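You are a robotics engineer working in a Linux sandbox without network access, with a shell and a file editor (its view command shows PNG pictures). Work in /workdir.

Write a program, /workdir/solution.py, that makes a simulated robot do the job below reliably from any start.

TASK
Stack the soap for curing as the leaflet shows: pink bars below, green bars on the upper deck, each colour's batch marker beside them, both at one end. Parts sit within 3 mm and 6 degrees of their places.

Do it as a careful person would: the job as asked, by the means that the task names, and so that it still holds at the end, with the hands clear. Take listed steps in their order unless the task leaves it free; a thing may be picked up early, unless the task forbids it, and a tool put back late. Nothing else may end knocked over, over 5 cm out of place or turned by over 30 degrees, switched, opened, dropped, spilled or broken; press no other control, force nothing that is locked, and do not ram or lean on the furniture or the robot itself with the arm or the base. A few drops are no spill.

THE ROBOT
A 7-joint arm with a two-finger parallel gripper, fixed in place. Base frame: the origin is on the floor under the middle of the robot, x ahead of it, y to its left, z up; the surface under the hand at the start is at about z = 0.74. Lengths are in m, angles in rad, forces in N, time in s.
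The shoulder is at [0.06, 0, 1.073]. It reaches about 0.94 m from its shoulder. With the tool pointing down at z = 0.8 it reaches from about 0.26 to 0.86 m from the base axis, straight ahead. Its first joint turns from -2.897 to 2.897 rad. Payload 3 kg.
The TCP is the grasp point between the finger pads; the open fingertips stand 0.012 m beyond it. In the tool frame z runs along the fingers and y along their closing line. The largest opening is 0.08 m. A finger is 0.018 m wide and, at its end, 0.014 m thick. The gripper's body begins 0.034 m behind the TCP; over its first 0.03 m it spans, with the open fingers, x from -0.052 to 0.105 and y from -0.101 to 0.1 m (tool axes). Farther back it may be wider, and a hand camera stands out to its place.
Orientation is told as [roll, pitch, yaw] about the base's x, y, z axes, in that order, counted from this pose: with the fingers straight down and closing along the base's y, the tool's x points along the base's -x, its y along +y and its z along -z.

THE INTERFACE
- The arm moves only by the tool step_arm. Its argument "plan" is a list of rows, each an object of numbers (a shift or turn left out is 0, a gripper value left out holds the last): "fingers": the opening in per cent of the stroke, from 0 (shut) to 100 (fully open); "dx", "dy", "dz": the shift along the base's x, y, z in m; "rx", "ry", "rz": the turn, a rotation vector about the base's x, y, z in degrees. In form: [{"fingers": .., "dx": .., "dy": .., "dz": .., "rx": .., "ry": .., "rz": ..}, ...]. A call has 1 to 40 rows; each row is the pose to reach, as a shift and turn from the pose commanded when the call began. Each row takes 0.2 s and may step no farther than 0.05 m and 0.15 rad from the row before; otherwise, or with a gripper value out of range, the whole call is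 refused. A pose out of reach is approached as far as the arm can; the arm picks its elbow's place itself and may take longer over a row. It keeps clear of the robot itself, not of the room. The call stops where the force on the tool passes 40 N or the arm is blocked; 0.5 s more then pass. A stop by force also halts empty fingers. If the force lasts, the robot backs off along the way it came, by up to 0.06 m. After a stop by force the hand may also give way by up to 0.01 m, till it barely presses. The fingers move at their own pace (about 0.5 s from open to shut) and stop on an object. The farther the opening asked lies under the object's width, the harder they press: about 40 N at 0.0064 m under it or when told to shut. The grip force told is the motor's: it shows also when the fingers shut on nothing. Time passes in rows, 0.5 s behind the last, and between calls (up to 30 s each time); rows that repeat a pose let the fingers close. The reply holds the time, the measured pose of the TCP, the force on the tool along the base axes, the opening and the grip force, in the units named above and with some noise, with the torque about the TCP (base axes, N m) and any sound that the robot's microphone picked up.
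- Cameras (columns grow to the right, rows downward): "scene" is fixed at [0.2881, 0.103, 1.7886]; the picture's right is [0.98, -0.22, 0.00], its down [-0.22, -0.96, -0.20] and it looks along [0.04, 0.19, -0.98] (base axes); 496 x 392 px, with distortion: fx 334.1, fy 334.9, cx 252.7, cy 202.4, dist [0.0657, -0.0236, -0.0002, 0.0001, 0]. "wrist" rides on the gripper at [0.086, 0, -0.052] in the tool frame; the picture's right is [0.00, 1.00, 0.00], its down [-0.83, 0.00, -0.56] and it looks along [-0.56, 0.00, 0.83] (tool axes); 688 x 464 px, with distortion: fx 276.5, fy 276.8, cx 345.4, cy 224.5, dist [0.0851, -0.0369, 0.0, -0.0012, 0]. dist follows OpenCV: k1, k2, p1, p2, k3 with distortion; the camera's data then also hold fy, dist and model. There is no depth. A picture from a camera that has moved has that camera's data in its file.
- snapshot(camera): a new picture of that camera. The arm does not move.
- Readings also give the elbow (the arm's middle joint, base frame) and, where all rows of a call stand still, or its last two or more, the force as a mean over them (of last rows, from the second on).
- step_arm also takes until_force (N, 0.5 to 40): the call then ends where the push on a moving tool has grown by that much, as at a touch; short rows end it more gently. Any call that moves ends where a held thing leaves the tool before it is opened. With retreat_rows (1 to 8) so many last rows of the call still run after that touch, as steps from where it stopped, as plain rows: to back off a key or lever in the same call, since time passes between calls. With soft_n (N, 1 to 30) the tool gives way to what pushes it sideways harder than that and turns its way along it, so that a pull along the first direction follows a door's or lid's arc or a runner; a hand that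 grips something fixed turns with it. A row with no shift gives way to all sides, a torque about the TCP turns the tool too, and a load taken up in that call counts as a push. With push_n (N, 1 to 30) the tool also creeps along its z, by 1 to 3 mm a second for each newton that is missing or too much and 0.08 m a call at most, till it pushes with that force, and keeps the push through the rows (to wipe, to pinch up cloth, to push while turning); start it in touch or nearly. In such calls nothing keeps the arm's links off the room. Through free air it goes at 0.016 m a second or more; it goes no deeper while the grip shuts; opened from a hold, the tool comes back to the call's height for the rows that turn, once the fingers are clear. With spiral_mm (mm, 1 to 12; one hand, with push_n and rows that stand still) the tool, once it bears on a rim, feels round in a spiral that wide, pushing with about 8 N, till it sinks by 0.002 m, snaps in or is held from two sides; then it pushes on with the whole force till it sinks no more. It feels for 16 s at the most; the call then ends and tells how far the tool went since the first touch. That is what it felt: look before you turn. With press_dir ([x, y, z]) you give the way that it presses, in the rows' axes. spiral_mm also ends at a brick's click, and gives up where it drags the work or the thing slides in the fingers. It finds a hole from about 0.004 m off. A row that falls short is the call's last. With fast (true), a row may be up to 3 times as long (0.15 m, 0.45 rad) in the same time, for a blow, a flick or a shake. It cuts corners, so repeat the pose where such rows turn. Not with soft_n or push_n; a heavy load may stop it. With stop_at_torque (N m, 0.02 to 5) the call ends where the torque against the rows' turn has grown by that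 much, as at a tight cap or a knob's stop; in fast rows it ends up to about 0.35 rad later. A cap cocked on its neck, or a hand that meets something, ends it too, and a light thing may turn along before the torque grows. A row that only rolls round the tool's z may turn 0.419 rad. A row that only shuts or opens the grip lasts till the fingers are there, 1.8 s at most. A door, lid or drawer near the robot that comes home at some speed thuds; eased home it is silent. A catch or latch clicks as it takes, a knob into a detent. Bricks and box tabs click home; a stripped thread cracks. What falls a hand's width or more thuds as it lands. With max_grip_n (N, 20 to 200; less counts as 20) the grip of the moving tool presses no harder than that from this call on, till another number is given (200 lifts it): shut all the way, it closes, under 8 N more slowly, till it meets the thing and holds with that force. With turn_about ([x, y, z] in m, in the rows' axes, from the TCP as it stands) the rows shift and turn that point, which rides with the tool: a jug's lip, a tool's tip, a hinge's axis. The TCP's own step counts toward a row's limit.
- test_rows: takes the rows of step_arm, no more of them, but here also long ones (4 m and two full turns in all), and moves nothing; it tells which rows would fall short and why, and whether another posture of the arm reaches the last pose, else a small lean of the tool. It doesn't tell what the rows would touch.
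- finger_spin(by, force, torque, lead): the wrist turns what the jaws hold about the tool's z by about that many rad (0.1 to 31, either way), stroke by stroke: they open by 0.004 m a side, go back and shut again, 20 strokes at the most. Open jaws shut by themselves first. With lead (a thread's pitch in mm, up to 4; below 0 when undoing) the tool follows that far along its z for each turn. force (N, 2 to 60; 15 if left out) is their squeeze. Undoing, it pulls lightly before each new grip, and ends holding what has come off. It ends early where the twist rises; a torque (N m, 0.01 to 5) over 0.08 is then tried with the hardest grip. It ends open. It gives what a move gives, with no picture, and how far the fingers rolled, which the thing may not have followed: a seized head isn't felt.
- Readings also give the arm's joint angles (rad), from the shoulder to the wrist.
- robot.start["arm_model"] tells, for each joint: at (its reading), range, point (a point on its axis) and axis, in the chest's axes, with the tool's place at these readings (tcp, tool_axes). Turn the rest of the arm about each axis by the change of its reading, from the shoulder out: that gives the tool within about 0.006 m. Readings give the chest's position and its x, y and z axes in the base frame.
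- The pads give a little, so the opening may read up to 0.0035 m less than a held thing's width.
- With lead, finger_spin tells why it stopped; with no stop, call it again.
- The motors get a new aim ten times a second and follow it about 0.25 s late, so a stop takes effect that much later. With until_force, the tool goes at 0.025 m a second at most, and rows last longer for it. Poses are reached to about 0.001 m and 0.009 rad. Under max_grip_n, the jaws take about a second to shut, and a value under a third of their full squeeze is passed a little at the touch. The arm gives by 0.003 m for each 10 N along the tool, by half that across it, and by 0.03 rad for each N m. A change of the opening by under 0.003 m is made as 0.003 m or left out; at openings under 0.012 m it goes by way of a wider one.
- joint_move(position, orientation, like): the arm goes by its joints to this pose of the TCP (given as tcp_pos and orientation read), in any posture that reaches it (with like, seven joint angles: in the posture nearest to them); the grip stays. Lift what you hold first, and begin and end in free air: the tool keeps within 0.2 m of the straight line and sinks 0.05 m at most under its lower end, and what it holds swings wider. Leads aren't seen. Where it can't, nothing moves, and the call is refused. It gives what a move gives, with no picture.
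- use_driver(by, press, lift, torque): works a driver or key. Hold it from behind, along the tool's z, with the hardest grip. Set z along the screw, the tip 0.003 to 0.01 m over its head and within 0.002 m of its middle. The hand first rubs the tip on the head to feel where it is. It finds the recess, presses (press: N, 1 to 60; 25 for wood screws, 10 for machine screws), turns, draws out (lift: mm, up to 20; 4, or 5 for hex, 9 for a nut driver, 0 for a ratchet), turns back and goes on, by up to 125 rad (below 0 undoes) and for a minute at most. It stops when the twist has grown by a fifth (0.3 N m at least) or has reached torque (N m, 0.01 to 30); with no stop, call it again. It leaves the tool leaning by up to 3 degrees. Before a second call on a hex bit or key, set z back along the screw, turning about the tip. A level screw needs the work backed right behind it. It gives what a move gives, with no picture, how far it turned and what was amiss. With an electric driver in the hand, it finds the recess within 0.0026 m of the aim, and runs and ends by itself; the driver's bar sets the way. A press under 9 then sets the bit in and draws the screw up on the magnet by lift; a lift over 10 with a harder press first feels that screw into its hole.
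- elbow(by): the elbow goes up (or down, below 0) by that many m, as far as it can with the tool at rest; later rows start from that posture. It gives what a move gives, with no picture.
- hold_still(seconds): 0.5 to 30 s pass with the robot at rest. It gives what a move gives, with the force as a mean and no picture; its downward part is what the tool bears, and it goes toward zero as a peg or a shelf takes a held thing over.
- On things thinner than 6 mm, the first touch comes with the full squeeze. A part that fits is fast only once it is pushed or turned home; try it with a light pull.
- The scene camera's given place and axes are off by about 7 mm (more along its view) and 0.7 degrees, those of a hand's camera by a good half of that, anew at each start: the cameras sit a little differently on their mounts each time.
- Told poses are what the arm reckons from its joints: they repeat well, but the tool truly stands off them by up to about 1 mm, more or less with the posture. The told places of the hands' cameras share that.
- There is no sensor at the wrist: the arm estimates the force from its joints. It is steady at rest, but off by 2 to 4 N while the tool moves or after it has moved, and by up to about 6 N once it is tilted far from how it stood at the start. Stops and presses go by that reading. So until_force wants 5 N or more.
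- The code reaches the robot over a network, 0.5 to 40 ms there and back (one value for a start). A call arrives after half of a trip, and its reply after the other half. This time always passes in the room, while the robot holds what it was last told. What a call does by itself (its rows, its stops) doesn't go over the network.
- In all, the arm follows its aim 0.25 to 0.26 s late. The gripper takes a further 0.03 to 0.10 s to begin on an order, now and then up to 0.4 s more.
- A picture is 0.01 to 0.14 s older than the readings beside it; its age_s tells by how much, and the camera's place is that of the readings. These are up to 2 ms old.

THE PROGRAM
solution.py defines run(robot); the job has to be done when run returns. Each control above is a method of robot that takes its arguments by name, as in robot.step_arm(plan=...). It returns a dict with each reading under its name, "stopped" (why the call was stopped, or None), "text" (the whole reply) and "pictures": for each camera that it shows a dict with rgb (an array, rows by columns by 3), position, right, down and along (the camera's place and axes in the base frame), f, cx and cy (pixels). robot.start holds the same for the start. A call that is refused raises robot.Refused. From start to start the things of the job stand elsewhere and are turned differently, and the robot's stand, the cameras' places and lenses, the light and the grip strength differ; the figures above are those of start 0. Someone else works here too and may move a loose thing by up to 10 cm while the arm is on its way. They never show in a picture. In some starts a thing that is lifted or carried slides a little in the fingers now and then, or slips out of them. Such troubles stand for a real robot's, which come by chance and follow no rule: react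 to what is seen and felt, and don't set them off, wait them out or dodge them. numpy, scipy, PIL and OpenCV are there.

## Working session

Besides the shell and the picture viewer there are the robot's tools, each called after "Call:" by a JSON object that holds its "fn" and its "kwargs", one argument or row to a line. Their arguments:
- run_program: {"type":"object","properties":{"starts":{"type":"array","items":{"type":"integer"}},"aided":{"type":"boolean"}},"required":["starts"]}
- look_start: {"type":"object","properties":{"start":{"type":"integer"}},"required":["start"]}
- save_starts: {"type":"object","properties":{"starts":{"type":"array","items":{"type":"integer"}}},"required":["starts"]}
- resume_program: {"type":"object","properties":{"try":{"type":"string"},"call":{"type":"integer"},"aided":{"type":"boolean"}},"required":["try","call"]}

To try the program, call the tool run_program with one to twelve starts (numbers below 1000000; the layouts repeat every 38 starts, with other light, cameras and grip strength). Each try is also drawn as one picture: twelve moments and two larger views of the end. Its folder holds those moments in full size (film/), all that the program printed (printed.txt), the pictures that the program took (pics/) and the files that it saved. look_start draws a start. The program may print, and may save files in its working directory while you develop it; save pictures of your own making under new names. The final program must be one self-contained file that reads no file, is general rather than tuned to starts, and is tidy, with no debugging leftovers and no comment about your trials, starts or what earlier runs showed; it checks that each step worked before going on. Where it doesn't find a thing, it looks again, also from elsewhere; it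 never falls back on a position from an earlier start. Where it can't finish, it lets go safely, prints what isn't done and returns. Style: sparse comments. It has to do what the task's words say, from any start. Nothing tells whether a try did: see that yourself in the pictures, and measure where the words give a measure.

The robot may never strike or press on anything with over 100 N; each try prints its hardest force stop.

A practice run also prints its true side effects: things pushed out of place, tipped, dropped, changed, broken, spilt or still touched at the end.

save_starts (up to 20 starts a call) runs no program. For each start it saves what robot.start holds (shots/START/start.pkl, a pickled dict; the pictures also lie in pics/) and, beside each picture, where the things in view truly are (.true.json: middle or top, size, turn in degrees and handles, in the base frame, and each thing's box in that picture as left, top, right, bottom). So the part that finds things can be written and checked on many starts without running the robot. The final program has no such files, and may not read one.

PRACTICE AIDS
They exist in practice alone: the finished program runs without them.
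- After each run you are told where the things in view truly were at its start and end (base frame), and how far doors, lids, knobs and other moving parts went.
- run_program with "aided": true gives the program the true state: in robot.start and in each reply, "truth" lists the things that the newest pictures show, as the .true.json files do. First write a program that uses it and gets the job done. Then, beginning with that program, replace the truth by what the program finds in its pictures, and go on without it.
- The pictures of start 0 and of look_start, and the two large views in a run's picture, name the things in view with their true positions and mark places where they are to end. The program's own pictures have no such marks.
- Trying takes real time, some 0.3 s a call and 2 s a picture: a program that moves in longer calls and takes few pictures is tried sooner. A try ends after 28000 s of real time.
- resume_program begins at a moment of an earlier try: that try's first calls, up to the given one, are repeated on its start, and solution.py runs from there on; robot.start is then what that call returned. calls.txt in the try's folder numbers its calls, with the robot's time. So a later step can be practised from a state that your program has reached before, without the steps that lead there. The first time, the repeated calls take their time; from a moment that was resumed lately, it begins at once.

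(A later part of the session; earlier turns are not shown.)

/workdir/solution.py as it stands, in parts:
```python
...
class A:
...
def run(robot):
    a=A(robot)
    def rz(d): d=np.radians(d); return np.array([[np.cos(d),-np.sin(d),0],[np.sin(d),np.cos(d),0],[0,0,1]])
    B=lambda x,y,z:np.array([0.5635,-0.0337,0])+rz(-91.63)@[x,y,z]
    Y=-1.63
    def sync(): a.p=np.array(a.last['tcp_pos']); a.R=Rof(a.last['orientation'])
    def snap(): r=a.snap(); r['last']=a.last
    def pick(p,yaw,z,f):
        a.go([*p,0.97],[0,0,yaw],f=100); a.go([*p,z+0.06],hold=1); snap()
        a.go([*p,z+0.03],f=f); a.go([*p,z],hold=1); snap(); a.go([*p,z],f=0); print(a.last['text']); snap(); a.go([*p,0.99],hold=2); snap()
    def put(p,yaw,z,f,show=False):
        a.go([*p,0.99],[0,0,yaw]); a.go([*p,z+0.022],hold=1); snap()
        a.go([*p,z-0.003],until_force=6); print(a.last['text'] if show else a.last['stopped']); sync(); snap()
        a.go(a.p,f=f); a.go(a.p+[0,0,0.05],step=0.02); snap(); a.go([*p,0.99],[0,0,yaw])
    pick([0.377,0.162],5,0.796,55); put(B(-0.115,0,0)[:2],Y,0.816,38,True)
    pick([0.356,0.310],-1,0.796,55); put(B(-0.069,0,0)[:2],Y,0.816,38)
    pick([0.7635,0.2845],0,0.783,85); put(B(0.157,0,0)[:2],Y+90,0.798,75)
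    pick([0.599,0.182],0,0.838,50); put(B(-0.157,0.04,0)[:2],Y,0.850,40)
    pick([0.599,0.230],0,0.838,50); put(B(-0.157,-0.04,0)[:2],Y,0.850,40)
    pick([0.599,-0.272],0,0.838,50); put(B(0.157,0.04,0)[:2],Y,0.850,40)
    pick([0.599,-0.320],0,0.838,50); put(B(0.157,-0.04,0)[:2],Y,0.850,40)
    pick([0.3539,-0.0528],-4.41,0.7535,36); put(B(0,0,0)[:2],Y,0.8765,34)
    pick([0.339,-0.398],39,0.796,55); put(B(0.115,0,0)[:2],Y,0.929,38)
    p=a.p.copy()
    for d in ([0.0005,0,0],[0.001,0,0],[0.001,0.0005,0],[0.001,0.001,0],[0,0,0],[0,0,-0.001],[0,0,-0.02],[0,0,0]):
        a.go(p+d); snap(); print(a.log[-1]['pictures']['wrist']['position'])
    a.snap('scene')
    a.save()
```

View /workdir/v/a.png

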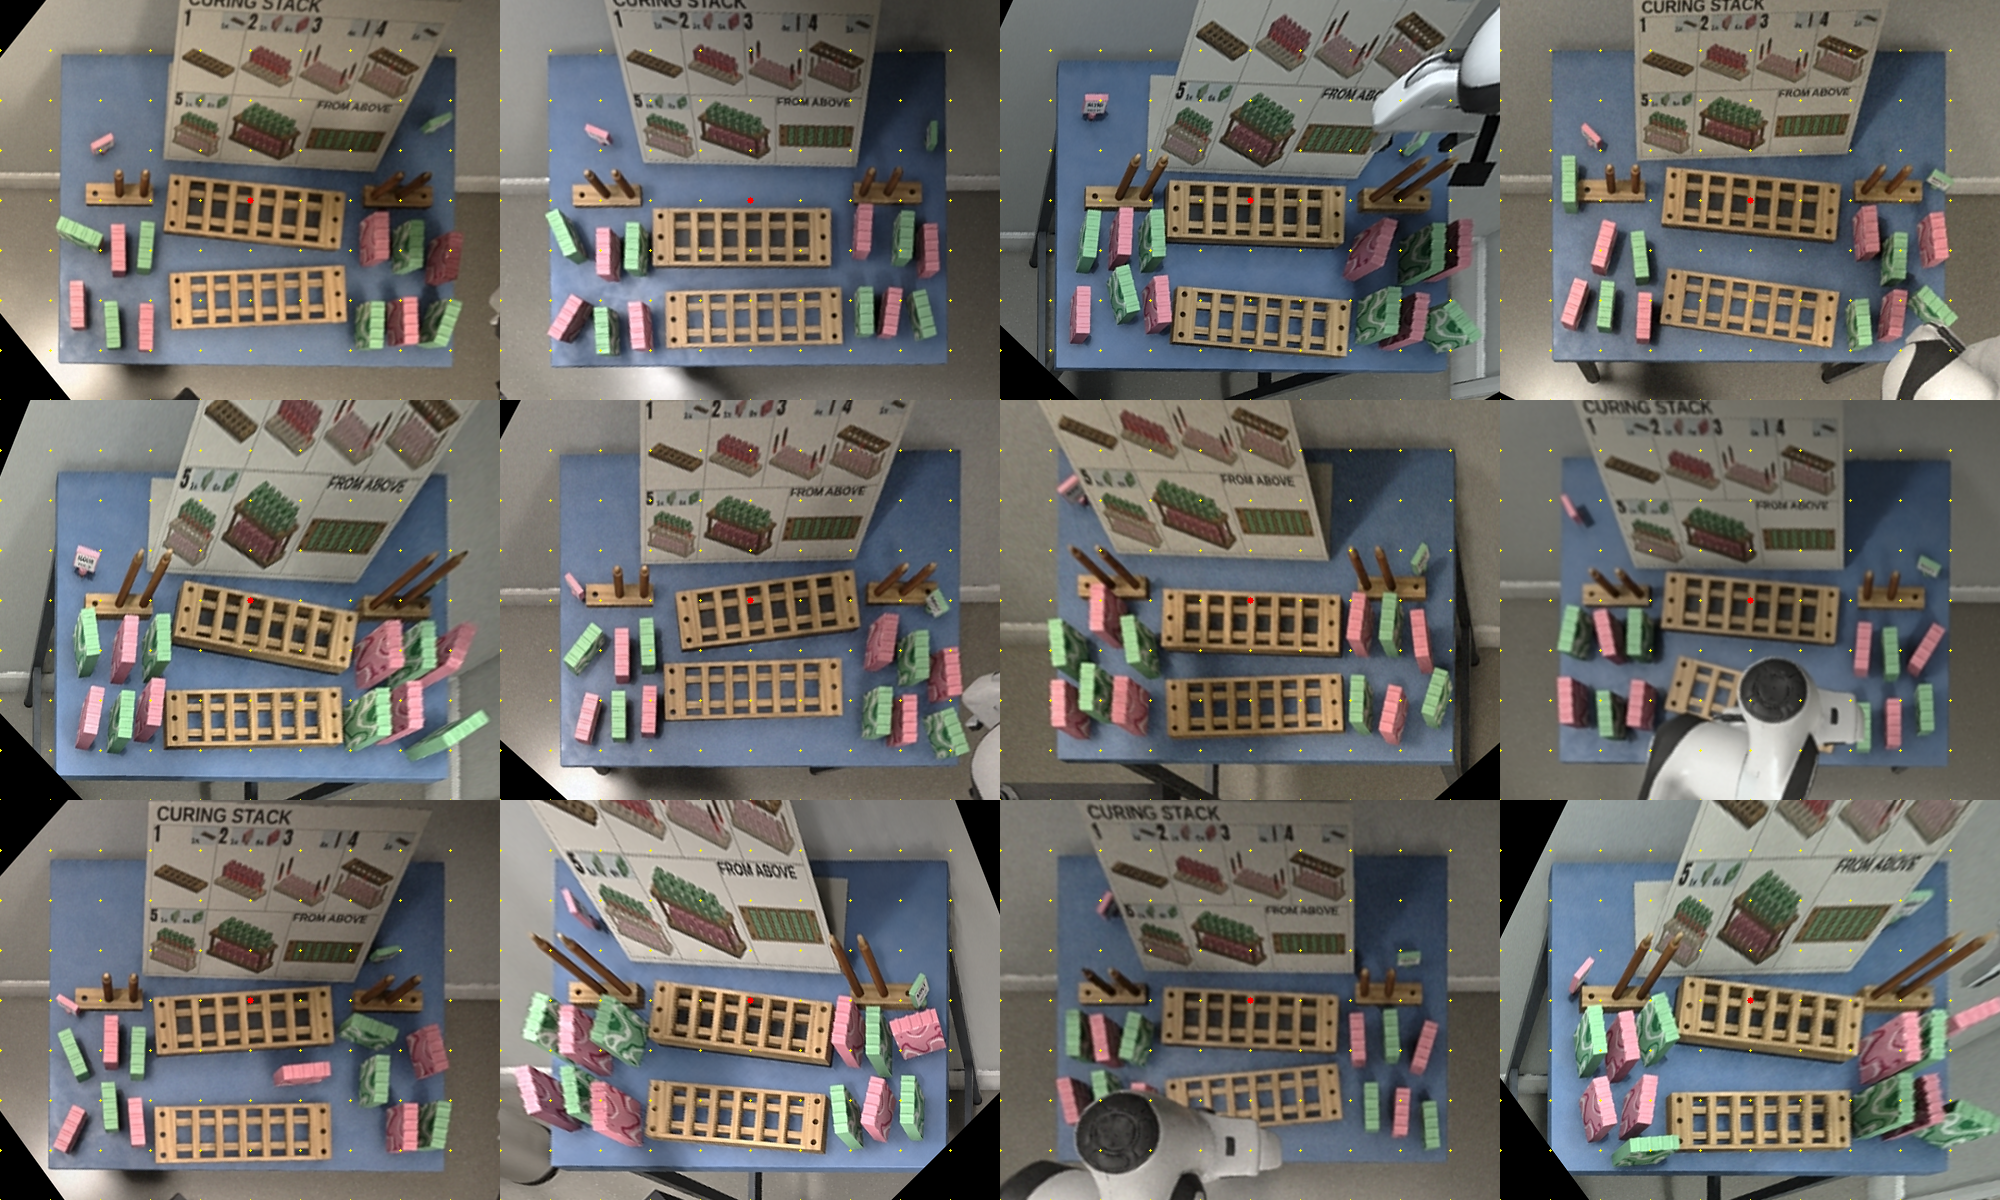

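```bash
cd /workdir; df -h . | tail -1; du -sh runs/006_start4; mkdir -p src; cat > src/a_base.py <<'E'
"""Builds the soap curing stack in the leaflet's order: pink bars and marker, posts, deck, green bars and marker.

Poses are 4x4 matrices in the base frame, lengths in m, angles in rad.
"""
import itertools

import cv2
import numpy as np
from scipy.optimize import least_squares
from scipy.spatial.transform import Rotation

TABLE = 0.74
DEG = np.pi / 180


class Failure(Exception):
    """The job can't go on."""


# ---------------------------------------------------------------- poses

def shift(x=0.0, y=0.0, z=0.0):
    T = np.eye(4)
    T[:3, 3] = x, y, z
    return T


def turn(x=0.0, y=0.0, z=0.0):
    T = np.eye(4)
    T[:3, :3] = cv2.Rodrigues(np.array([x, y, z], float))[0]
    return T


def step(d):
    return shift(*d[:3]) @ turn(*d[3:])


def inv(T):
    out = np.eye(4)
    out[:3, :3] = T[:3, :3].T
    out[:3, 3] = -T[:3, 3] @ T[:3, :3]
    return out


def apply(T, points):
    return np.asarray(points) @ T[:3, :3].T + T[:3, 3]


def rotvec(T):
    return Rotation.from_matrix(T[:3, :3]).as_rotvec()


def heading(T):
    return np.arctan2(T[1, 0], T[0, 0])


def wrap(angle):
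    return (angle + np.pi) % (2 * np.pi) - np.pi


def norm(v):
    return np.linalg.norm(v, axis=-1)


def ramp(x, low, high):
    return np.clip((x - low) / (high - low), 0, 1)


DOWN = turn(y=np.pi)


# ---------------------------------------------------------------- shapes

class Solid:
    """A convex solid through rings of vertices (counter-clockwise, from the bottom up)."""

    def __init__(self, rings, sharp=True):
        rings = np.array(rings, float)
        levels, n = rings.shape[:2]
        self.corners = rings.reshape(-1, 3)
        self.centre = self.corners.mean(0)
        after = np.roll(rings, -1, 1)
        normals = np.cross(after[:-1] - rings[:-1], rings[1:] - rings[:-1]).reshape(-1, 3)
        normals = np.vstack([normals / norm(normals)[:, None], [[0, 0, -1], [0, 0, 1]]])
        self.planes = np.c_[normals, -(normals @ self.corners.T).max(1)]
        self.edges = []
        for k, i in itertools.product(range(levels), range(n)):
            below = (k - 1) * n + i if k else -2
            above = k * n + i if k < levels - 1 else -1
            self.edges.append((rings[k, i], after[k, i], below, above, sharp or k in (0, levels - 1)))
            if k < levels - 1:
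                self.edges.append((rings[k, i], rings[k + 1, i], above, k * n + (i - 1) % n, sharp))

    def entry(self, eye, rays):
        """Where each ray from the eye enters the solid, in ray lengths; inf where it misses."""
        gap = self.planes[:, :3] @ eye + self.planes[:, 3]
        rate = rays @ self.planes[:, :3].T + 1e-12
        t = -gap / rate
        first = np.where(rate < 0, t, 0).max(1)
        last = np.where(rate > 0, t, np.inf).min(1)
        return np.where(first < last, first, np.inf)


def rectangle(xs, ys, z):
    x0, x1 = sorted(xs)
    y0, y1 = sorted(ys)
    return [(x0, y0, z), (x1, y0, z), (x1, y1, z), (x0, y1, z)]


def both(half, middle=0.0):
    return middle - half, middle + half


def box(xs, ys, zs):
    return Solid([rectangle(xs, ys, z) for z in sorted(zs)])


def lathe(*profile):
    a = np.arange(20) * np.pi / 10
    return Solid([np.c_[1.006 * r * np.cos(a), 1.006 * r * np.sin(a), np.full(20, z)] for r, z in profile], False)


def spread(a, b, spacing):
    n = max(1, round(norm(np.subtract(b, a)) / spacing))
    return a + np.outer((np.arange(n) + 0.5) / n, np.subtract(b, a))


class Shape:
    """Convex solids, with sample points on their edges (for pictures) and faces (for clearance)."""

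    def __init__(self, solids, spacing=0.0025, rim=None):
        self.solids, self.rim = solids, rim
        corners = np.vstack([s.corners for s in solids])
        self.low, self.high = corners.min(0), corners.max(0)
        self.centre = (self.low + self.high) / 2
        self.radius = norm(corners - self.centre).max()
        rows = [(p, (b - a) / norm(b - a), s.centre - p, s.planes[f], s.planes[g], sharp)
                for s in solids for a, b, f, g, sharp in s.edges for p in spread(a, b, spacing)]
        self.points, self.along, self.inward, self.face_a, self.face_b, self.sharp = map(np.array, zip(*rows))
        inner = [spread(p, q, 2 * spacing) for s in solids for a, b, *_ in s.edges
                 for p in spread(a, b, 2 * spacing) for q in [p * (1, 1, 0) + (0, 0, s.corners[0, 2])]
                 if p[2] > q[2] and len(s.planes) == 6 and abs(s.planes[:4, 2]).max() < 0.01]
        cloud = np.vstack([corners, self.points, *inner])
        self.cloud = cloud[np.unique(np.round(cloud / 0.002), axis=0, return_index=True)[1]]

    def outline(self, eye):
        """Edge points that face the eye: places, directions, inward directions, and which lie on the silhouette."""
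        if self.rim is not None:
            return self.rim + (np.ones(len(self.rim[0]), bool),)
        eye = np.append(eye, 1)
        a, b = self.face_a @ eye > 0, self.face_b @ eye > 0
        use = (a != b) | (a & b & self.sharp)
        return self.points[use], self.along[use], self.inward[use], (a != b)[use]


SLOTS = 0.046 * (np.arange(6) - 2.5)
SLOT_DEPTH = 0.008
HOLE_X, HOLE_Y = 0.157, 0.040
HOLES = np.array([(x * HOLE_X, y * HOLE_Y, 0) for x in (-1, 1) for y in (-1, 0, 1)])
PEG, POST_BODY = 0.013, 0.095
DECK_HEIGHT, BASE_HEIGHT, HOLDER_HEIGHT = 0.018, 0.028, 0.016


def rack_rim():
    """Points on the edges of a rack's upward faces, with directions along the edge and into the face."""
    lines = []
    for s in (-1, 1):
        lines.append(((-0.168, s * 0.055, 0), (0.168, s * 0.055, 0), (0, -s, 0)))
        lines.append(((s * 0.172, -0.052, 0), (s * 0.172, 0.052, 0), (-s, 0, 0)))
        for x in SLOTS:
            for y, z, way in ((0.047, 0, 1), (0.032, -SLOT_DEPTH, -1), (0.018, -SLOT_DEPTH, 1)):
                lines.append(((x - 0.012, s * y, z), (x + 0.012, s * y, z), (0, s * way, 0)))
            for half, z in ((0.0145, -0.002), (0.0165, 0)):
                lines.append(((x + s * half, -0.044, z), (x + s * half, 0.044, z), (s, 0, 0)))
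    rows = [(p, np.subtract(b, a) / norm(np.subtract(b, a)), way) for a, b, way in lines for p in spread(a, b, 0.006)]
    for hole, a in itertools.product(HOLES, np.arange(16) * np.pi / 8):
        out = np.array([np.cos(a), np.sin(a), 0])
        rows.append((hole + 0.0055 * out, (-out[1], out[0], 0), out))
    return tuple(np.array(column, float) for column in zip(*rows))


def rack(height):
    solids = [Solid([rectangle(both(half, x), both(0.047), z)
                     for half, z in ((0.0085, -SLOT_DEPTH), (0.0085, -0.002), (0.0065, 0))])
              for x in 0.046 * np.arange(-3, 4)]
    for s in (-1, 1):
        solids += [box((s * 0.142, s * 0.172), both(0.055), (-DECK_HEIGHT, 0)),
                   box(both(0.142), (s * 0.047, s * 0.055), (-DECK_HEIGHT, 0)),
                   box(both(0.142), (s * 0.018, s * 0.032), (-0.014, -SLOT_DEPTH))]
    if height > DECK_HEIGHT:
        solids.append(box(both(0.172), both(0.055), (-height, -DECK_HEIGHT)))
    return Shape(solids, 0.005, rack_rim())


# A rack's origin is the middle of its top; every other origin is the middle of the foot, with x across the thickness.
LOW_PEG = lathe((0.003, 0), (0.005, 0.003), (0.005, PEG))
SHAPES = {
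    "bar": Shape([box(both(0.013), both(0.044), (0, 0.064))]
                 + [Solid([rectangle(both(0.0125), both(0.0045, y), 0.064), rectangle(both(0.012), both(0.002, y), 0.066)])
                    for y in (-0.03, -0.01, 0.01, 0.03)]),
    "marker": Shape([box(both(0.006), both(0.022), (0.021, 0.051)), lathe((0.009, PEG), (0.009, 0.021)), LOW_PEG], 0.0015),
    "post": Shape([lathe((0.009, PEG), (0.009, PEG + POST_BODY)), LOW_PEG,
                   lathe((0.005, PEG + POST_BODY), (0.005, 0.118), (0.003, 0.121))]),
    "base": rack(BASE_HEIGHT),
    "deck": rack(DECK_HEIGHT),
    "holder": Shape([box(both(0.067), both(0.018), (0, HOLDER_HEIGHT))], 0.004),
    "leaflet": Shape([Solid([rectangle(both(0.212), (0, 0.195), 0), rectangle(both(0.212), (0.140, 0.144), 0.266)])], 0.008),
}
_face = SHAPES["leaflet"]
_face.cloud = np.vstack([_face.cloud] + [spread((x, 0, 0), (x, 0.14, 0.266), 0.012) for x in np.arange(-0.204, 0.21, 0.012)])


class Thing:
    def __init__(self, kind, colour, T):
        self.kind, self.colour, self.T = kind, colour, T
        self.shape = SHAPES[kind]
        self.place = None

    def __str__(self):
        return f"{self.colour} {self.kind}" if self.kind in ("bar", "marker") else self.kind

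    @property
    def centre(self):
        return apply(self.T, self.shape.centre)

    def at(self, T):
        return Thing(self.kind, self.colour, T)

    def entry(self, eye, rays):
        out = np.full(len(rays), np.inf)
        to = self.centre - eye
        near = to @ to - (rays @ to) ** 2 / (rays ** 2).sum(1) < self.shape.radius ** 2
        if near.any():
            eye, rays = apply(inv(self.T), eye), rays[near] @ self.T[:3, :3]
            out[near] = np.min([s.entry(eye, rays) for s in self.shape.solids], 0)
        return out

    def distance(self, points):
        """Signed distance of points from the thing, a little low off its corners."""
        local = apply(inv(self.T), points)
        return np.min([(local @ s.planes[:, :3].T + s.planes[:, 3]).max(1) for s in self.shape.solids], 0)


def finger_solids(opening):
    """Both fingers as the hand camera sees them, slightly enlarged, in the tool frame."""
    levels = ((-0.045, 0.008, 0.027), (-0.022, 0.008, 0.027), (-0.007, 0, 0.0155), (0.0105, 0, 0.0155))
    solids = []
    for s in (-1, 1):
        rings = [rectangle(both(0.0105), (s * (opening / 2 + a - 0.0012), s * (opening / 2 + b)), z) for z, a, b in levels]
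        solids += [Solid(rings[k:k + 2]) for k in range(3)]
    return solids


def hand_boxes(opening):
    """The gripper as boxes in the tool frame (rows of x, y and z spans); the first eight are the fingers."""
    w = opening / 2
    steps = ((0, 0.0145, -0.008, 0.012), (0, 0.0175, -0.0125, -0.008), (0.003, 0.021, -0.018, -0.0125), (0.005, 0.026, -0.036, -0.018))
    fingers = [(both(0.009), sorted((s * (w + a), s * (w + b))), (z0, z1)) for s in (-1, 1) for a, b, z0, z1 in steps]
    return np.array(fingers + [
        (both(0.021), both(0.102), (-0.065, -0.034)), (both(0.032), both(0.104), (-0.130, -0.065)),
        ((-0.053, -0.02), both(0.020), (-0.088, -0.038)), ((0.068, 0.108), both(0.018), (-0.082, -0.038)),
        ((0.02, 0.08), both(0.008), (-0.120, -0.060)), (both(0.05), both(0.05), (-0.300, -0.105)),
        (both(0.045), both(0.095), (-0.165, -0.130))])


# ---------------------------------------------------------------- pictures

def chroma(rgb):
    log = np.log(cv2.GaussianBlur(rgb.astype(np.float32), (0, 0), 0.8) + 6)
    return np.stack([log[..., 0] - log[..., 1], log[..., 2] - log[..., 1]], -1)


def colour_cast(picture):
    values = chroma(picture["rgb"])[picture["rgb"][..., 1] > 50]
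    cast = np.array([0.03, -0.08])
    for reach in (0.16, 0.1):
        cast = np.median(np.vstack([values[norm(values - cast) < reach], cast]), 0)
    return cast.astype(np.float32)


class View:
    """A picture with its camera model, the likeness of each pixel to each colour, and the fingers in it."""

    # hue and half its width in degrees, and the saturations between which the likeness rises
    COLOURS = {"pink": (14, 32, 0.09, 0.19), "green": (-140, 38, 0.07, 0.16), "blue": (128, 30, 0.07, 0.16),
               "wood": (-57, 22, 0.15, 0.26), "brown": (-43, 17, 0.28, 0.45)}

    def __init__(self, picture, cast, fix=np.eye(4), tool=None, opening=None):
        self.rgb = picture["rgb"]
        u, _, vt = np.linalg.svd(np.array([picture["right"], picture["down"], picture["along"]]).T)
        self.told = shift(*picture["position"])
        self.told[:3, :3] = u @ vt
        self.T = self.told @ fix
        self.f = np.array([picture["f"], picture.get("fy", picture["f"])])
        self.c = np.array([picture["cx"], picture["cy"]])
        self.dist = np.array(picture.get("dist", np.zeros(5)), float)
        self.size = np.array(self.rgb.shape[1::-1])
        self.tool = tool
        c = chroma(self.rgb) - cast
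        hue, saturation = np.degrees(np.arctan2(c[..., 1], c[..., 0])), norm(c)
        self.like = {name: (ramp(abs((hue - h + 180) % 360 - 180), w + 6, w - 6) * ramp(saturation, s0, s1))
                     for name, (h, w, s0, s1) in self.COLOURS.items()}
        self.like["white"] = ramp(saturation, 0.16, 0.08) * ramp(self.rgb[..., 1].astype(np.float32), 25, 45)
        self.free = np.ones(self.rgb.shape[:2], np.float32)
        if tool is not None:
            self.free[-16:] = 0
            for solid in finger_solids(opening):
                self.paint(self.free, apply(tool, solid.corners), 0)

    @property
    def eye(self):
        return self.T[:3, 3]

    def project(self, points):
        q = (np.asarray(points) - self.eye) @ self.T[:3, :3]
        z = np.maximum(q[..., 2], 1e-4)
        x, y = q[..., 0] / z, q[..., 1] / z
        r = np.minimum(x * x + y * y, 2.6)
        k1, k2, p1, p2, k3 = self.dist
        g = 1 + r * (k1 + r * (k2 + r * k3))
        xc, yc = np.clip(x, -2, 2), np.clip(y, -2, 2)
        uv = np.stack([x * g + 2 * p1 * xc * yc + p2 * (r + 2 * xc * xc), y * g + p1 * (r + 2 * yc * yc) + 2 * p2 * xc * yc], -1)
        return np.clip(uv * self.f + self.c, -2e4, 2e4)

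    def on_level(self, uv, z):
        camera = np.array([[self.f[0], 0, self.c[0]], [0, self.f[1], self.c[1]], [0, 0, 1]])
        xy = cv2.undistortPoints(np.array(uv, float).reshape(-1, 1, 2), camera, self.dist)[:, 0]
        rays = np.c_[xy, np.ones(len(xy))] @ self.T[:3, :3].T
        return self.eye + rays * ((z - self.eye[2]) / np.minimum(rays[:, 2:], -0.02))

    def paint(self, image, points, value):
        hull = cv2.convexHull(np.round(self.project(points)).astype(np.int32))
        cv2.fillConvexPoly(image, hull, value)

    def likeness(self, thing):
        if thing.kind == "marker":
            return np.maximum(self.like[thing.colour], 0.7 * self.like["white"])
        if thing.kind == "post":
            return np.maximum(self.like["brown"], 0.4 * self.like["wood"])
        return self.like[thing.colour]


def sample(image, uv, method=cv2.INTER_LINEAR):
    grid = np.asarray(uv, np.float32).reshape(-1, uv.shape[-2], 2)
    if not grid.size:
        return np.zeros(uv.shape[:-1] + image.shape[2:], np.float32)
    out = cv2.remap(image, grid, None, method, borderMode=cv2.BORDER_CONSTANT, borderValue=0)
    return out.reshape(uv.shape[:-1] + image.shape[2:]).astype(np.float32)


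def level_grid(centre, half, z, cell):
    a = np.arange(-round(half / cell), round(half / cell) + 1) * cell
    x, y = np.meshgrid(centre[0] + a, centre[1] + a)
    return np.stack([x, y, np.full(x.shape, z)], -1)
E
cat > src/c_arm.py <<'E'


# ---------------------------------------------------------------- the arm

def read_pose(reply):
    T = shift(*reply["tcp_pos"])
    T[:3, :3] = Rotation.from_euler("xyz", reply["orientation"]).as_matrix()
    return T @ DOWN


class Kinematics:
    def __init__(self, start):
        model = start["arm_model"]
        chest = np.array(start["chest position"])
        self.at, self.range = np.array(model["at"]), np.array(model["range"])
        self.points = np.array(model["point"]) + chest
        self.axes = np.array(model["axis"]) / norm(model["axis"])[:, None]
        self.shoulder = self.points[0]
        self.tool = read_pose(start)

    def forward(self, q):
        R, t, points, axes = np.eye(3), np.zeros(3), [], []
        for point, axis, angle in zip(self.points, self.axes, q - self.at):
            points.append(R @ point + t)
            axes.append(R @ axis)
            R = R @ cv2.Rodrigues(axis * angle)[0]
            t = points[-1] - R @ point
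        T = shift(*t)
        T[:3, :3] = R
        return T @ self.tool, np.array(points), np.array(axes)

    def split(self, T):
        """The tool's yaw, unwrapped to suit the last joint's range, and its lean in the yawed frame."""
        R = T @ DOWN
        w = Rotation.from_matrix(R[:3, :3]).as_quat()
        yaw = 2 * np.arctan2(w[2], w[3])
        middle = self.bearing(T) - self.range[6].mean()
        return middle + wrap(yaw - middle), rotvec(turn(z=-yaw) @ R)

    def bearing(self, T):
        return np.arctan2(T[1, 3] - self.shoulder[1], T[0, 3] - self.shoulder[0])

    def solve(self, T):
        """Joint places of an elbow-up posture for a tool pose, or None where it is out of comfortable reach."""
        bearing = self.bearing(T)
        q = np.array([bearing, 0.3, 0, 1.9, 0, 0.9, bearing - self.split(T)[0]])
        free = [0, 1, 3, 4, 5, 6]
        for _ in range(25):
            now, points, axes = self.forward(q)
            error = np.r_[T[:3, 3] - now[:3, 3], 0.3 * cv2.Rodrigues(T[:3, :3] @ now[:3, :3].T)[0][:, 0]]
            if norm(error) < 5e-4:
                margins = np.array([0.1, 0.1, 0.1, 0.04, 0.1, 0.2, 0.12])
                inside = (q > self.range[:, 0] + margins) & (q < self.range[:, 1] - margins)
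                return points if inside.all() and q[3] > 0.72 and abs(q[4]) < 1.9 else None
            J = np.c_[np.cross(axes, now[:3, 3] - points), 0.3 * axes][free].T
            move = np.linalg.solve(J.T @ J + 2e-4 * np.eye(6), J.T @ error)
            q[free] += move / max(1, abs(move).max() / 0.5)
            q[3] = max(q[3], 0.55)
        return None

    def between(self, A, B, stride=0.045, angle=0.13):
        """Poses from A (left out) to B, turning the way that the last joint allows."""
        (yaw_a, lean_a), (yaw_b, lean_b) = self.split(A), self.split(B)
        sweep = np.hypot(yaw_b - yaw_a, norm(lean_b - lean_a))
        n = max(1, int(np.ceil(max(norm(B[:3, 3] - A[:3, 3]) / stride, sweep / angle))))
        return [shift(*(A[:3, 3] + k * (B[:3, 3] - A[:3, 3]))) @ turn(z=yaw_a + k * (yaw_b - yaw_a))
                @ turn(*(lean_a + k * (lean_b - lean_a))) @ DOWN for k in np.arange(1, n + 1) / n]


class Arm:
    def __init__(self, robot):
        self.robot = robot
        self.kinematics = Kinematics(robot.start)
        self.reply = robot.start
        self.aim = self.T

    @property
    def T(self):
        return read_pose(self.reply)

    @property
    def width(self):
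        return self.reply["width"]

    def follow(self, poses, opening=None, **options):
        """Runs through the poses, one to a row. Returns why the arm stopped early, or None."""
        for k in range(0, len(poses), 20):
            part, rows = poses[k:k + 20], []
            for T in part:
                values = np.r_[T[:3, 3] - self.aim[:3, 3], rotvec(T @ inv(self.aim)) / DEG]
                rows.append(dict(zip(("dx", "dy", "dz", "rx", "ry", "rz"), map(float, values))))
                if opening is not None:
                    rows[-1]["fingers"] = float(np.clip(opening / 0.0008, 0, 100))
            self.reply = self.robot.step_arm(plan=rows, **options)
            # The commanded pose isn't told: it is tracked from the rows and pulled toward the readings.
            error = inv(part[-1]) @ self.T
            if self.reply["stopped"] or norm(error[:3, 3]) > 0.002 or norm(rotvec(error)) > 0.02:
                self.aim = self.T
            else:
                self.aim = part[-1] @ step(0.25 * np.r_[error[:3, 3], rotvec(error)])
            if self.reply["stopped"]:
                return self.reply["stopped"]
        return None

    def move(self, *goals, stride=0.045, rest=0, **options):
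        poses = [self.aim]
        for goal in goals:
            poses += self.kinematics.between(poses[-1], goal, stride)
        return self.follow(poses[1:] + poses[-1:] * rest, **options)

    def grip(self, opening):
        aim = self.aim
        self.follow([aim], opening)
        self.aim = aim
E
cat > src/b_find.py <<'E'


# ---------------------------------------------------------------- finding the racks

def table_centre(views):
    for view in views:
        v, u = np.nonzero(cv2.erode((view.like["blue"] * view.free > 0.8).astype(np.uint8), np.ones((3, 3))))
        if len(u) > 500:
            points = view.on_level(np.c_[u, v], TABLE)
            points = points[norm(points[:, :2]) < 1.15]
            if len(points) > 500:
                return np.mean(np.percentile(points, [5, 95], axis=0), 0)
    return None


def best_matches(image, grid, template, half, yaws, count, apart):
    """Best places (score, x, y, yaw) of a pattern, given as a function of x and y, in a level map."""
    cell = grid[0, 1, 0] - grid[0, 0, 0]
    patch = level_grid((0, 0), half, 0, cell)
    scores = np.array([cv2.filter2D(image, -1, template(*apply(turn(z=-yaw), patch).transpose(2, 0, 1)[:2]).astype(np.float32),
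                                    borderType=cv2.BORDER_CONSTANT) for yaw in yaws])
    best, which, found = scores.max(0), scores.argmax(0), []
    for _ in range(count):
        i = np.unravel_index(best.argmax(), best.shape)
        found.append((best[i], *grid[i][:2], yaws[which[i]]))
        best[norm(grid - grid[i]) < apart] = -1
    return found


def rack_pattern(x, y):
    inside = (abs(x) < 0.172) & (abs(y) < 0.055)
    slot = abs(x[..., None] - SLOTS).min(-1) < 0.0135
    gaps = slot & ((abs(y) < 0.015) | (abs(abs(y) - 0.04) < 0.005))
    wood = inside & ~(slot & (abs(y) < 0.047) & (abs(abs(y) - 0.025) > 0.006))
    around = (abs(x) < 0.19) & (abs(y) < 0.073) & ((abs(x) > 0.177) | (abs(y) > 0.061))
    return wood / wood.sum() - 0.6 * gaps / gaps.sum() - 0.4 * around / around.sum()


def find_racks(view, centre, away):
    """The base and the deck on the table, with y pointing roughly along `away`, or None."""
    grid = level_grid(centre, 0.45, TABLE + 0.02, 0.003)
    uv = view.project(grid)
    lit = view.like["wood"] * ramp(view.rgb[..., 0].astype(np.float32), 35, 70)
    found = best_matches(sample(lit, uv), grid, rack_pattern, 0.205, np.arange(0, 180, 2) * DEG, 2, 0.105)
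    if found[1][0] < 0.3:
        return None
    poses, blue = [], []
    for _, x, y, yaw in found:
        T = shift(x, y, TABLE) @ turn(z=yaw)
        poses.append(T if T[:2, 1] @ away[:2] > 0 else T @ turn(z=np.pi))
        gaps = np.array([(s + a, b, 0.004) for s in SLOTS for a in (-0.008, 0, 0.008) for b in np.arange(-0.012, 0.013, 0.004)])
        blue.append(sample(view.like["blue"], view.project(apply(T, gaps))).mean())
    k = int(np.argmin(blue))
    return Thing("base", "wood", poses[k] @ shift(z=BASE_HEIGHT)), Thing("deck", "wood", poses[1 - k] @ shift(z=DECK_HEIGHT))


def find_hole(view, point, reach):
    """The pixel of a dark round hole near a point on a level face, or None."""
    sight = view.eye - point
    grid = level_grid(point, reach + 0.008, point[2], 0.0004)
    uv = view.project(grid)
    if sight[2] < 0.45 * norm(sight) or sample(view.free, uv)[::8, ::8].mean() < 0.9:
        return None
    red = sample(view.rgb, uv, cv2.INTER_CUBIC)[..., 0]
    closed = cv2.morphologyEx(red, cv2.MORPH_CLOSE, cv2.getStructuringElement(cv2.MORPH_ELLIPSE, (37, 37)))
    _, _, stats, centres = cv2.connectedComponentsWithStats((red < 0.57 * closed - 2).astype(np.uint8))
    for (left, top, w, h, area), middle in zip(stats[1:], centres[1:]):
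        offset = (middle - len(grid) // 2) * 0.0004
        whole = min(left, top) > 0 and max(left + w, top + h) < len(grid)
        if whole and 380 < area < 800 and abs(w - h) < 5 and 0.7 < area / (w * h) < 0.88 and norm(offset) < reach:
            return view.project(point + np.append(offset, 0))
    return None


def calibrate(views, racks):
    """Fits the hand camera's mounting error and the racks' poses to their holes. Returns the error as a pose."""
    starts = [r.T for r in racks]

    def use(x):
        for view in views:
            view.T = view.told @ step(x[:6])
        for r, T, d in zip(racks, starts, x[6:].reshape(-1, 3)):
            r.T = T @ shift(d[0], d[1]) @ turn(z=d[2])
        return np.vstack([apply(r.T, HOLES) for r in racks])

    def errors(x):
        holes = use(x)
        return np.concatenate([view.project(holes[k]) - uv for view, k, uv in seen] + [x[:3] / 0.01, x[3:6] / 0.02])

    x = np.zeros(6 + 3 * len(racks))
    for reach in (0.016, 0.007, 0.004):
        holes = use(x)
        seen = [(view, k, uv) for view in views for k, hole in enumerate(holes)
                for uv in [find_hole(view, hole, reach)] if uv is not None]
        if len(seen) < 16:
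            return None
        x = least_squares(errors, x, loss="cauchy" if reach < 0.01 else "soft_l1", f_scale=0.5, x_scale=0.001).x
    return step(x[:6]) if np.median(abs(errors(x))) < 0.5 else None
E
cat > src/dev.py <<'E'


# ---- development wrapper
import pickle as _pk, time as _tm
class _Rec:
    def __init__(s, robot):
        s._r = robot; s.start = robot.start; s.Refused = robot.Refused; s.log = [('start', {}, s._slim(robot.start))]
    def _slim(s, r):
        r = dict(r); r['pictures'] = {k: {a: (cv2.imencode('.png', b)[1] if a == 'rgb' else b) for a, b in p.items()} for k, p in r.get('pictures', {}).items()}
        return r
    def __getattr__(s, name):
        def call(**kw):
            r = getattr(s._r, name)(**kw); s.log.append((name, kw, s._slim(r)))
            if r.get('stopped') and 'as much as was asked' not in r['stopped']: print('   [%d] STOP' % (len(s.log) - 1), r['stopped'])
            for k in r:
                if 'sound' in k or 'hear' in k: print('   [%d]' % (len(s.log) - 1), k, r[k])
            return r
        return call
_run = run
def run(robot):
    global _REC
    _REC = rec = _Rec(robot)
    try: _run(rec)
    finally: _pk.dump(rec.log, open('log.pkl', 'wb'))
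E
cat > src/t_survey.py <<'E'

def run(robot):
    arm = Arm(robot); pics = robot.start["pictures"]
    casts = {k: colour_cast(p) for k, p in pics.items()}
    views = [View(pics["scene"], casts["scene"]), View(pics["wrist"], casts["wrist"], tool=arm.T, opening=arm.width)]
    mount = inv(arm.T) @ views[1].told
    centre = table_centre(views)
    def pose(eye, yaw, pitch):
        R = turn(z=yaw) @ turn(y=pitch) @ DOWN
        return shift(*(np.array(eye) - apply(R, mount[:3, 3]))) @ R
    def snap(): return View(robot.snapshot(camera="wrist")["pictures"]["wrist"], casts["wrist"], tool=arm.T, opening=arm.width)
    away = centre - arm.kinematics.shoulder; away[2] = 0; away /= norm(away)
    up = arm.T.copy(); up[2, 3] = 1.13
    arm.move(up, pose(centre - 0.2 * away + (0, 0, 0.5), np.arctan2(away[1], away[0]), 12 * DEG), rest=1)
    views = [snap()]
    base, deck = find_racks(views[0], centre, away)
    F = base.T @ shift(z=-BASE_HEIGHT)
    for x, y, z, yaw, pitch in [(-0.17, -0.27, 0.34, 0, 12), (-0.36, -0.19, 0.34, -20, 12), (-0.30, -0.02, 0.34, 0, 10), (-0.16, -0.10, 0.27, -75, 5),
                                (0.16, -0.10, 0.27, 85, 5), (0.30, -0.02, 0.34, 0, 10), (0.36, -0.19, 0.34, 20, 12), (0.17, -0.27, 0.34, 0, 12)]:
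        T = pose(apply(F, (x, y, z)), heading(F) + (90 + yaw) * DEG, pitch * DEG)
        if arm.kinematics.solve(T) is None: print('unreachable', x, y); continue
        arm.move(T, rest=1); views.append(snap())
    fix = calibrate(views, [base, deck])
    print(None if fix is None else np.round(np.r_[fix[:3, 3], rotvec(fix)], 4))
    for r in base, deck: print(r, np.round(r.centre, 4), heading(r.T) / DEG)
E
cat src/a_base.py src/b_find.py src/c_arm.py src/t_survey.py src/dev.py > solution.py
cat > t1.py <<'E'
import time; t=time.time()
from solution import *
print('import',time.time()-t,{k:(len(s.points),len(s.cloud)) for k,s in SHAPES.items()})
import pickle,json
for i in range(20):
    s=pickle.load(open(f'shots/{i}/start.pkl','rb'))
    v=View(s['pictures']['scene'],colour_cast(s['pictures']['scene'])); c=table_centre([v])
    T=json.load(open(f'shots/{i}/pics/000_scene.true.json'))['things']
    r=find_racks(v,c,c)
    print(i,np.round(c-T[0]['centre'],2),r and [np.round(a.centre-b['centre'],3) for a,b in zip(r,T)])
K=Kinematics(s); t=time.time()
for r in (0.25,0.3,0.8,0.84,0.86): print(r,K.solve(shift(r,0,0.8)@DOWN) is not None)
for y in (-130,-110,180,200,215): print(y,K.solve(shift(.5,0,0.8)@turn(z=y*DEG)@DOWN) is not None)
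print(time.time()-t)
E
python3 t1.py
```

```text
/dev/vda        252G  1.6G   80G   2% /
99M	runs/006_start4
import 0.5281639099121094 {'bar': (508, 1058), 'marker': (648, 742), 'post': (1120, 1020), 'base': (2600, 3010), 'deck': (2228, 2726), 'holder': (188, 284), 'leaflet': (406, 1289)}
0 [ 0.02  0.01 -0.01] None
1 [-0.02  0.04 -0.01] [array([ 0.012, -0.006,  0.   ]), array([ 0.008, -0.005,  0.   ])]
2 [-0.    0.   -0.01] None
3 [ 0.07  0.04 -0.01] [array([0.001, 0.006, 0.   ]), array([0.002, 0.005, 0.   ])]
4 [-0.02  0.03 -0.01] [array([-0.004, -0.007,  0.   ]), array([-0.007, -0.   ,  0.   ])]
5 [-0.01  0.06 -0.01] [array([-0.002,  0.023,  0.   ]), array([0.251, 0.055, 0.   ])]
6 [ 0.    0.06 -0.01] [array([0.009, 0.011, 0.   ]), array([0.006, 0.012, 0.   ])]
7 [-0.13  0.02 -0.01] [array([-0.011, -0.021,  0.   ]), array([-0.02 , -0.016,  0.   ])]
8 [ 0.    0.05 -0.01] [array([ 0.015, -0.005,  0.   ]), array([ 0.011, -0.006,  0.   ])]
9 [ 0.03  0.05 -0.01] [array([0.007, 0.016, 0.   ]), array([0.013, 0.01 , 0.   ])]
10 [-0.   -0.02 -0.01] [array([ 0.004, -0.007,  0.   ]), array([ 0.184, -0.136,  0.   ])]
11 [ 0.03  0.01 -0.01] [array([0.003, 0.008, 0.   ]), array([0.002, 0.006, 0.   ])]
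12 [ 0.09 -0.11 -0.01] [array([-0.015,  0.016,  0.   ]), array([-0.006,  0.006,  0.   ])]
13 [-0.01  0.04 -0.01] [array([-0.007,  0.001,  0.   ]), array([-0.01 ,  0.004,  0.   ])]
14 [ 0.04 -0.14 -0.01] [array([-0.003,  0.003,  0.   ]), array([-0.003, -0.004,  0.   ])]
15 [ 0.05 -0.01 -0.01] [array([-0.014, -0.014,  0.   ]), array([-0.015, -0.014,  0.   ])]
16 [ 0.03 -0.01 -0.01] [array([ 0.01 , -0.002,  0.   ]), array([ 0.007, -0.006,  0.   ])]
17 [-0.    0.08 -0.01] [array([-0.008, -0.002,  0.   ]), array([-0.013,  0.009,  0.   ])]
18 [ 0.    0.01 -0.01] [array([0.001, 0.004, 0.   ]), array([ 0.203, -0.125,  0.   ])]
19 [ 0.04  0.04 -0.01] [array([ 0.003, -0.012,  0.   ]), array([ 0.001, -0.013,  0.   ])]
0.25 False
0.3 False
0.8 True
0.84 True
0.86 False
-130 False
-110 True
180 True
200 True
215 False
0.009684562683105469
```

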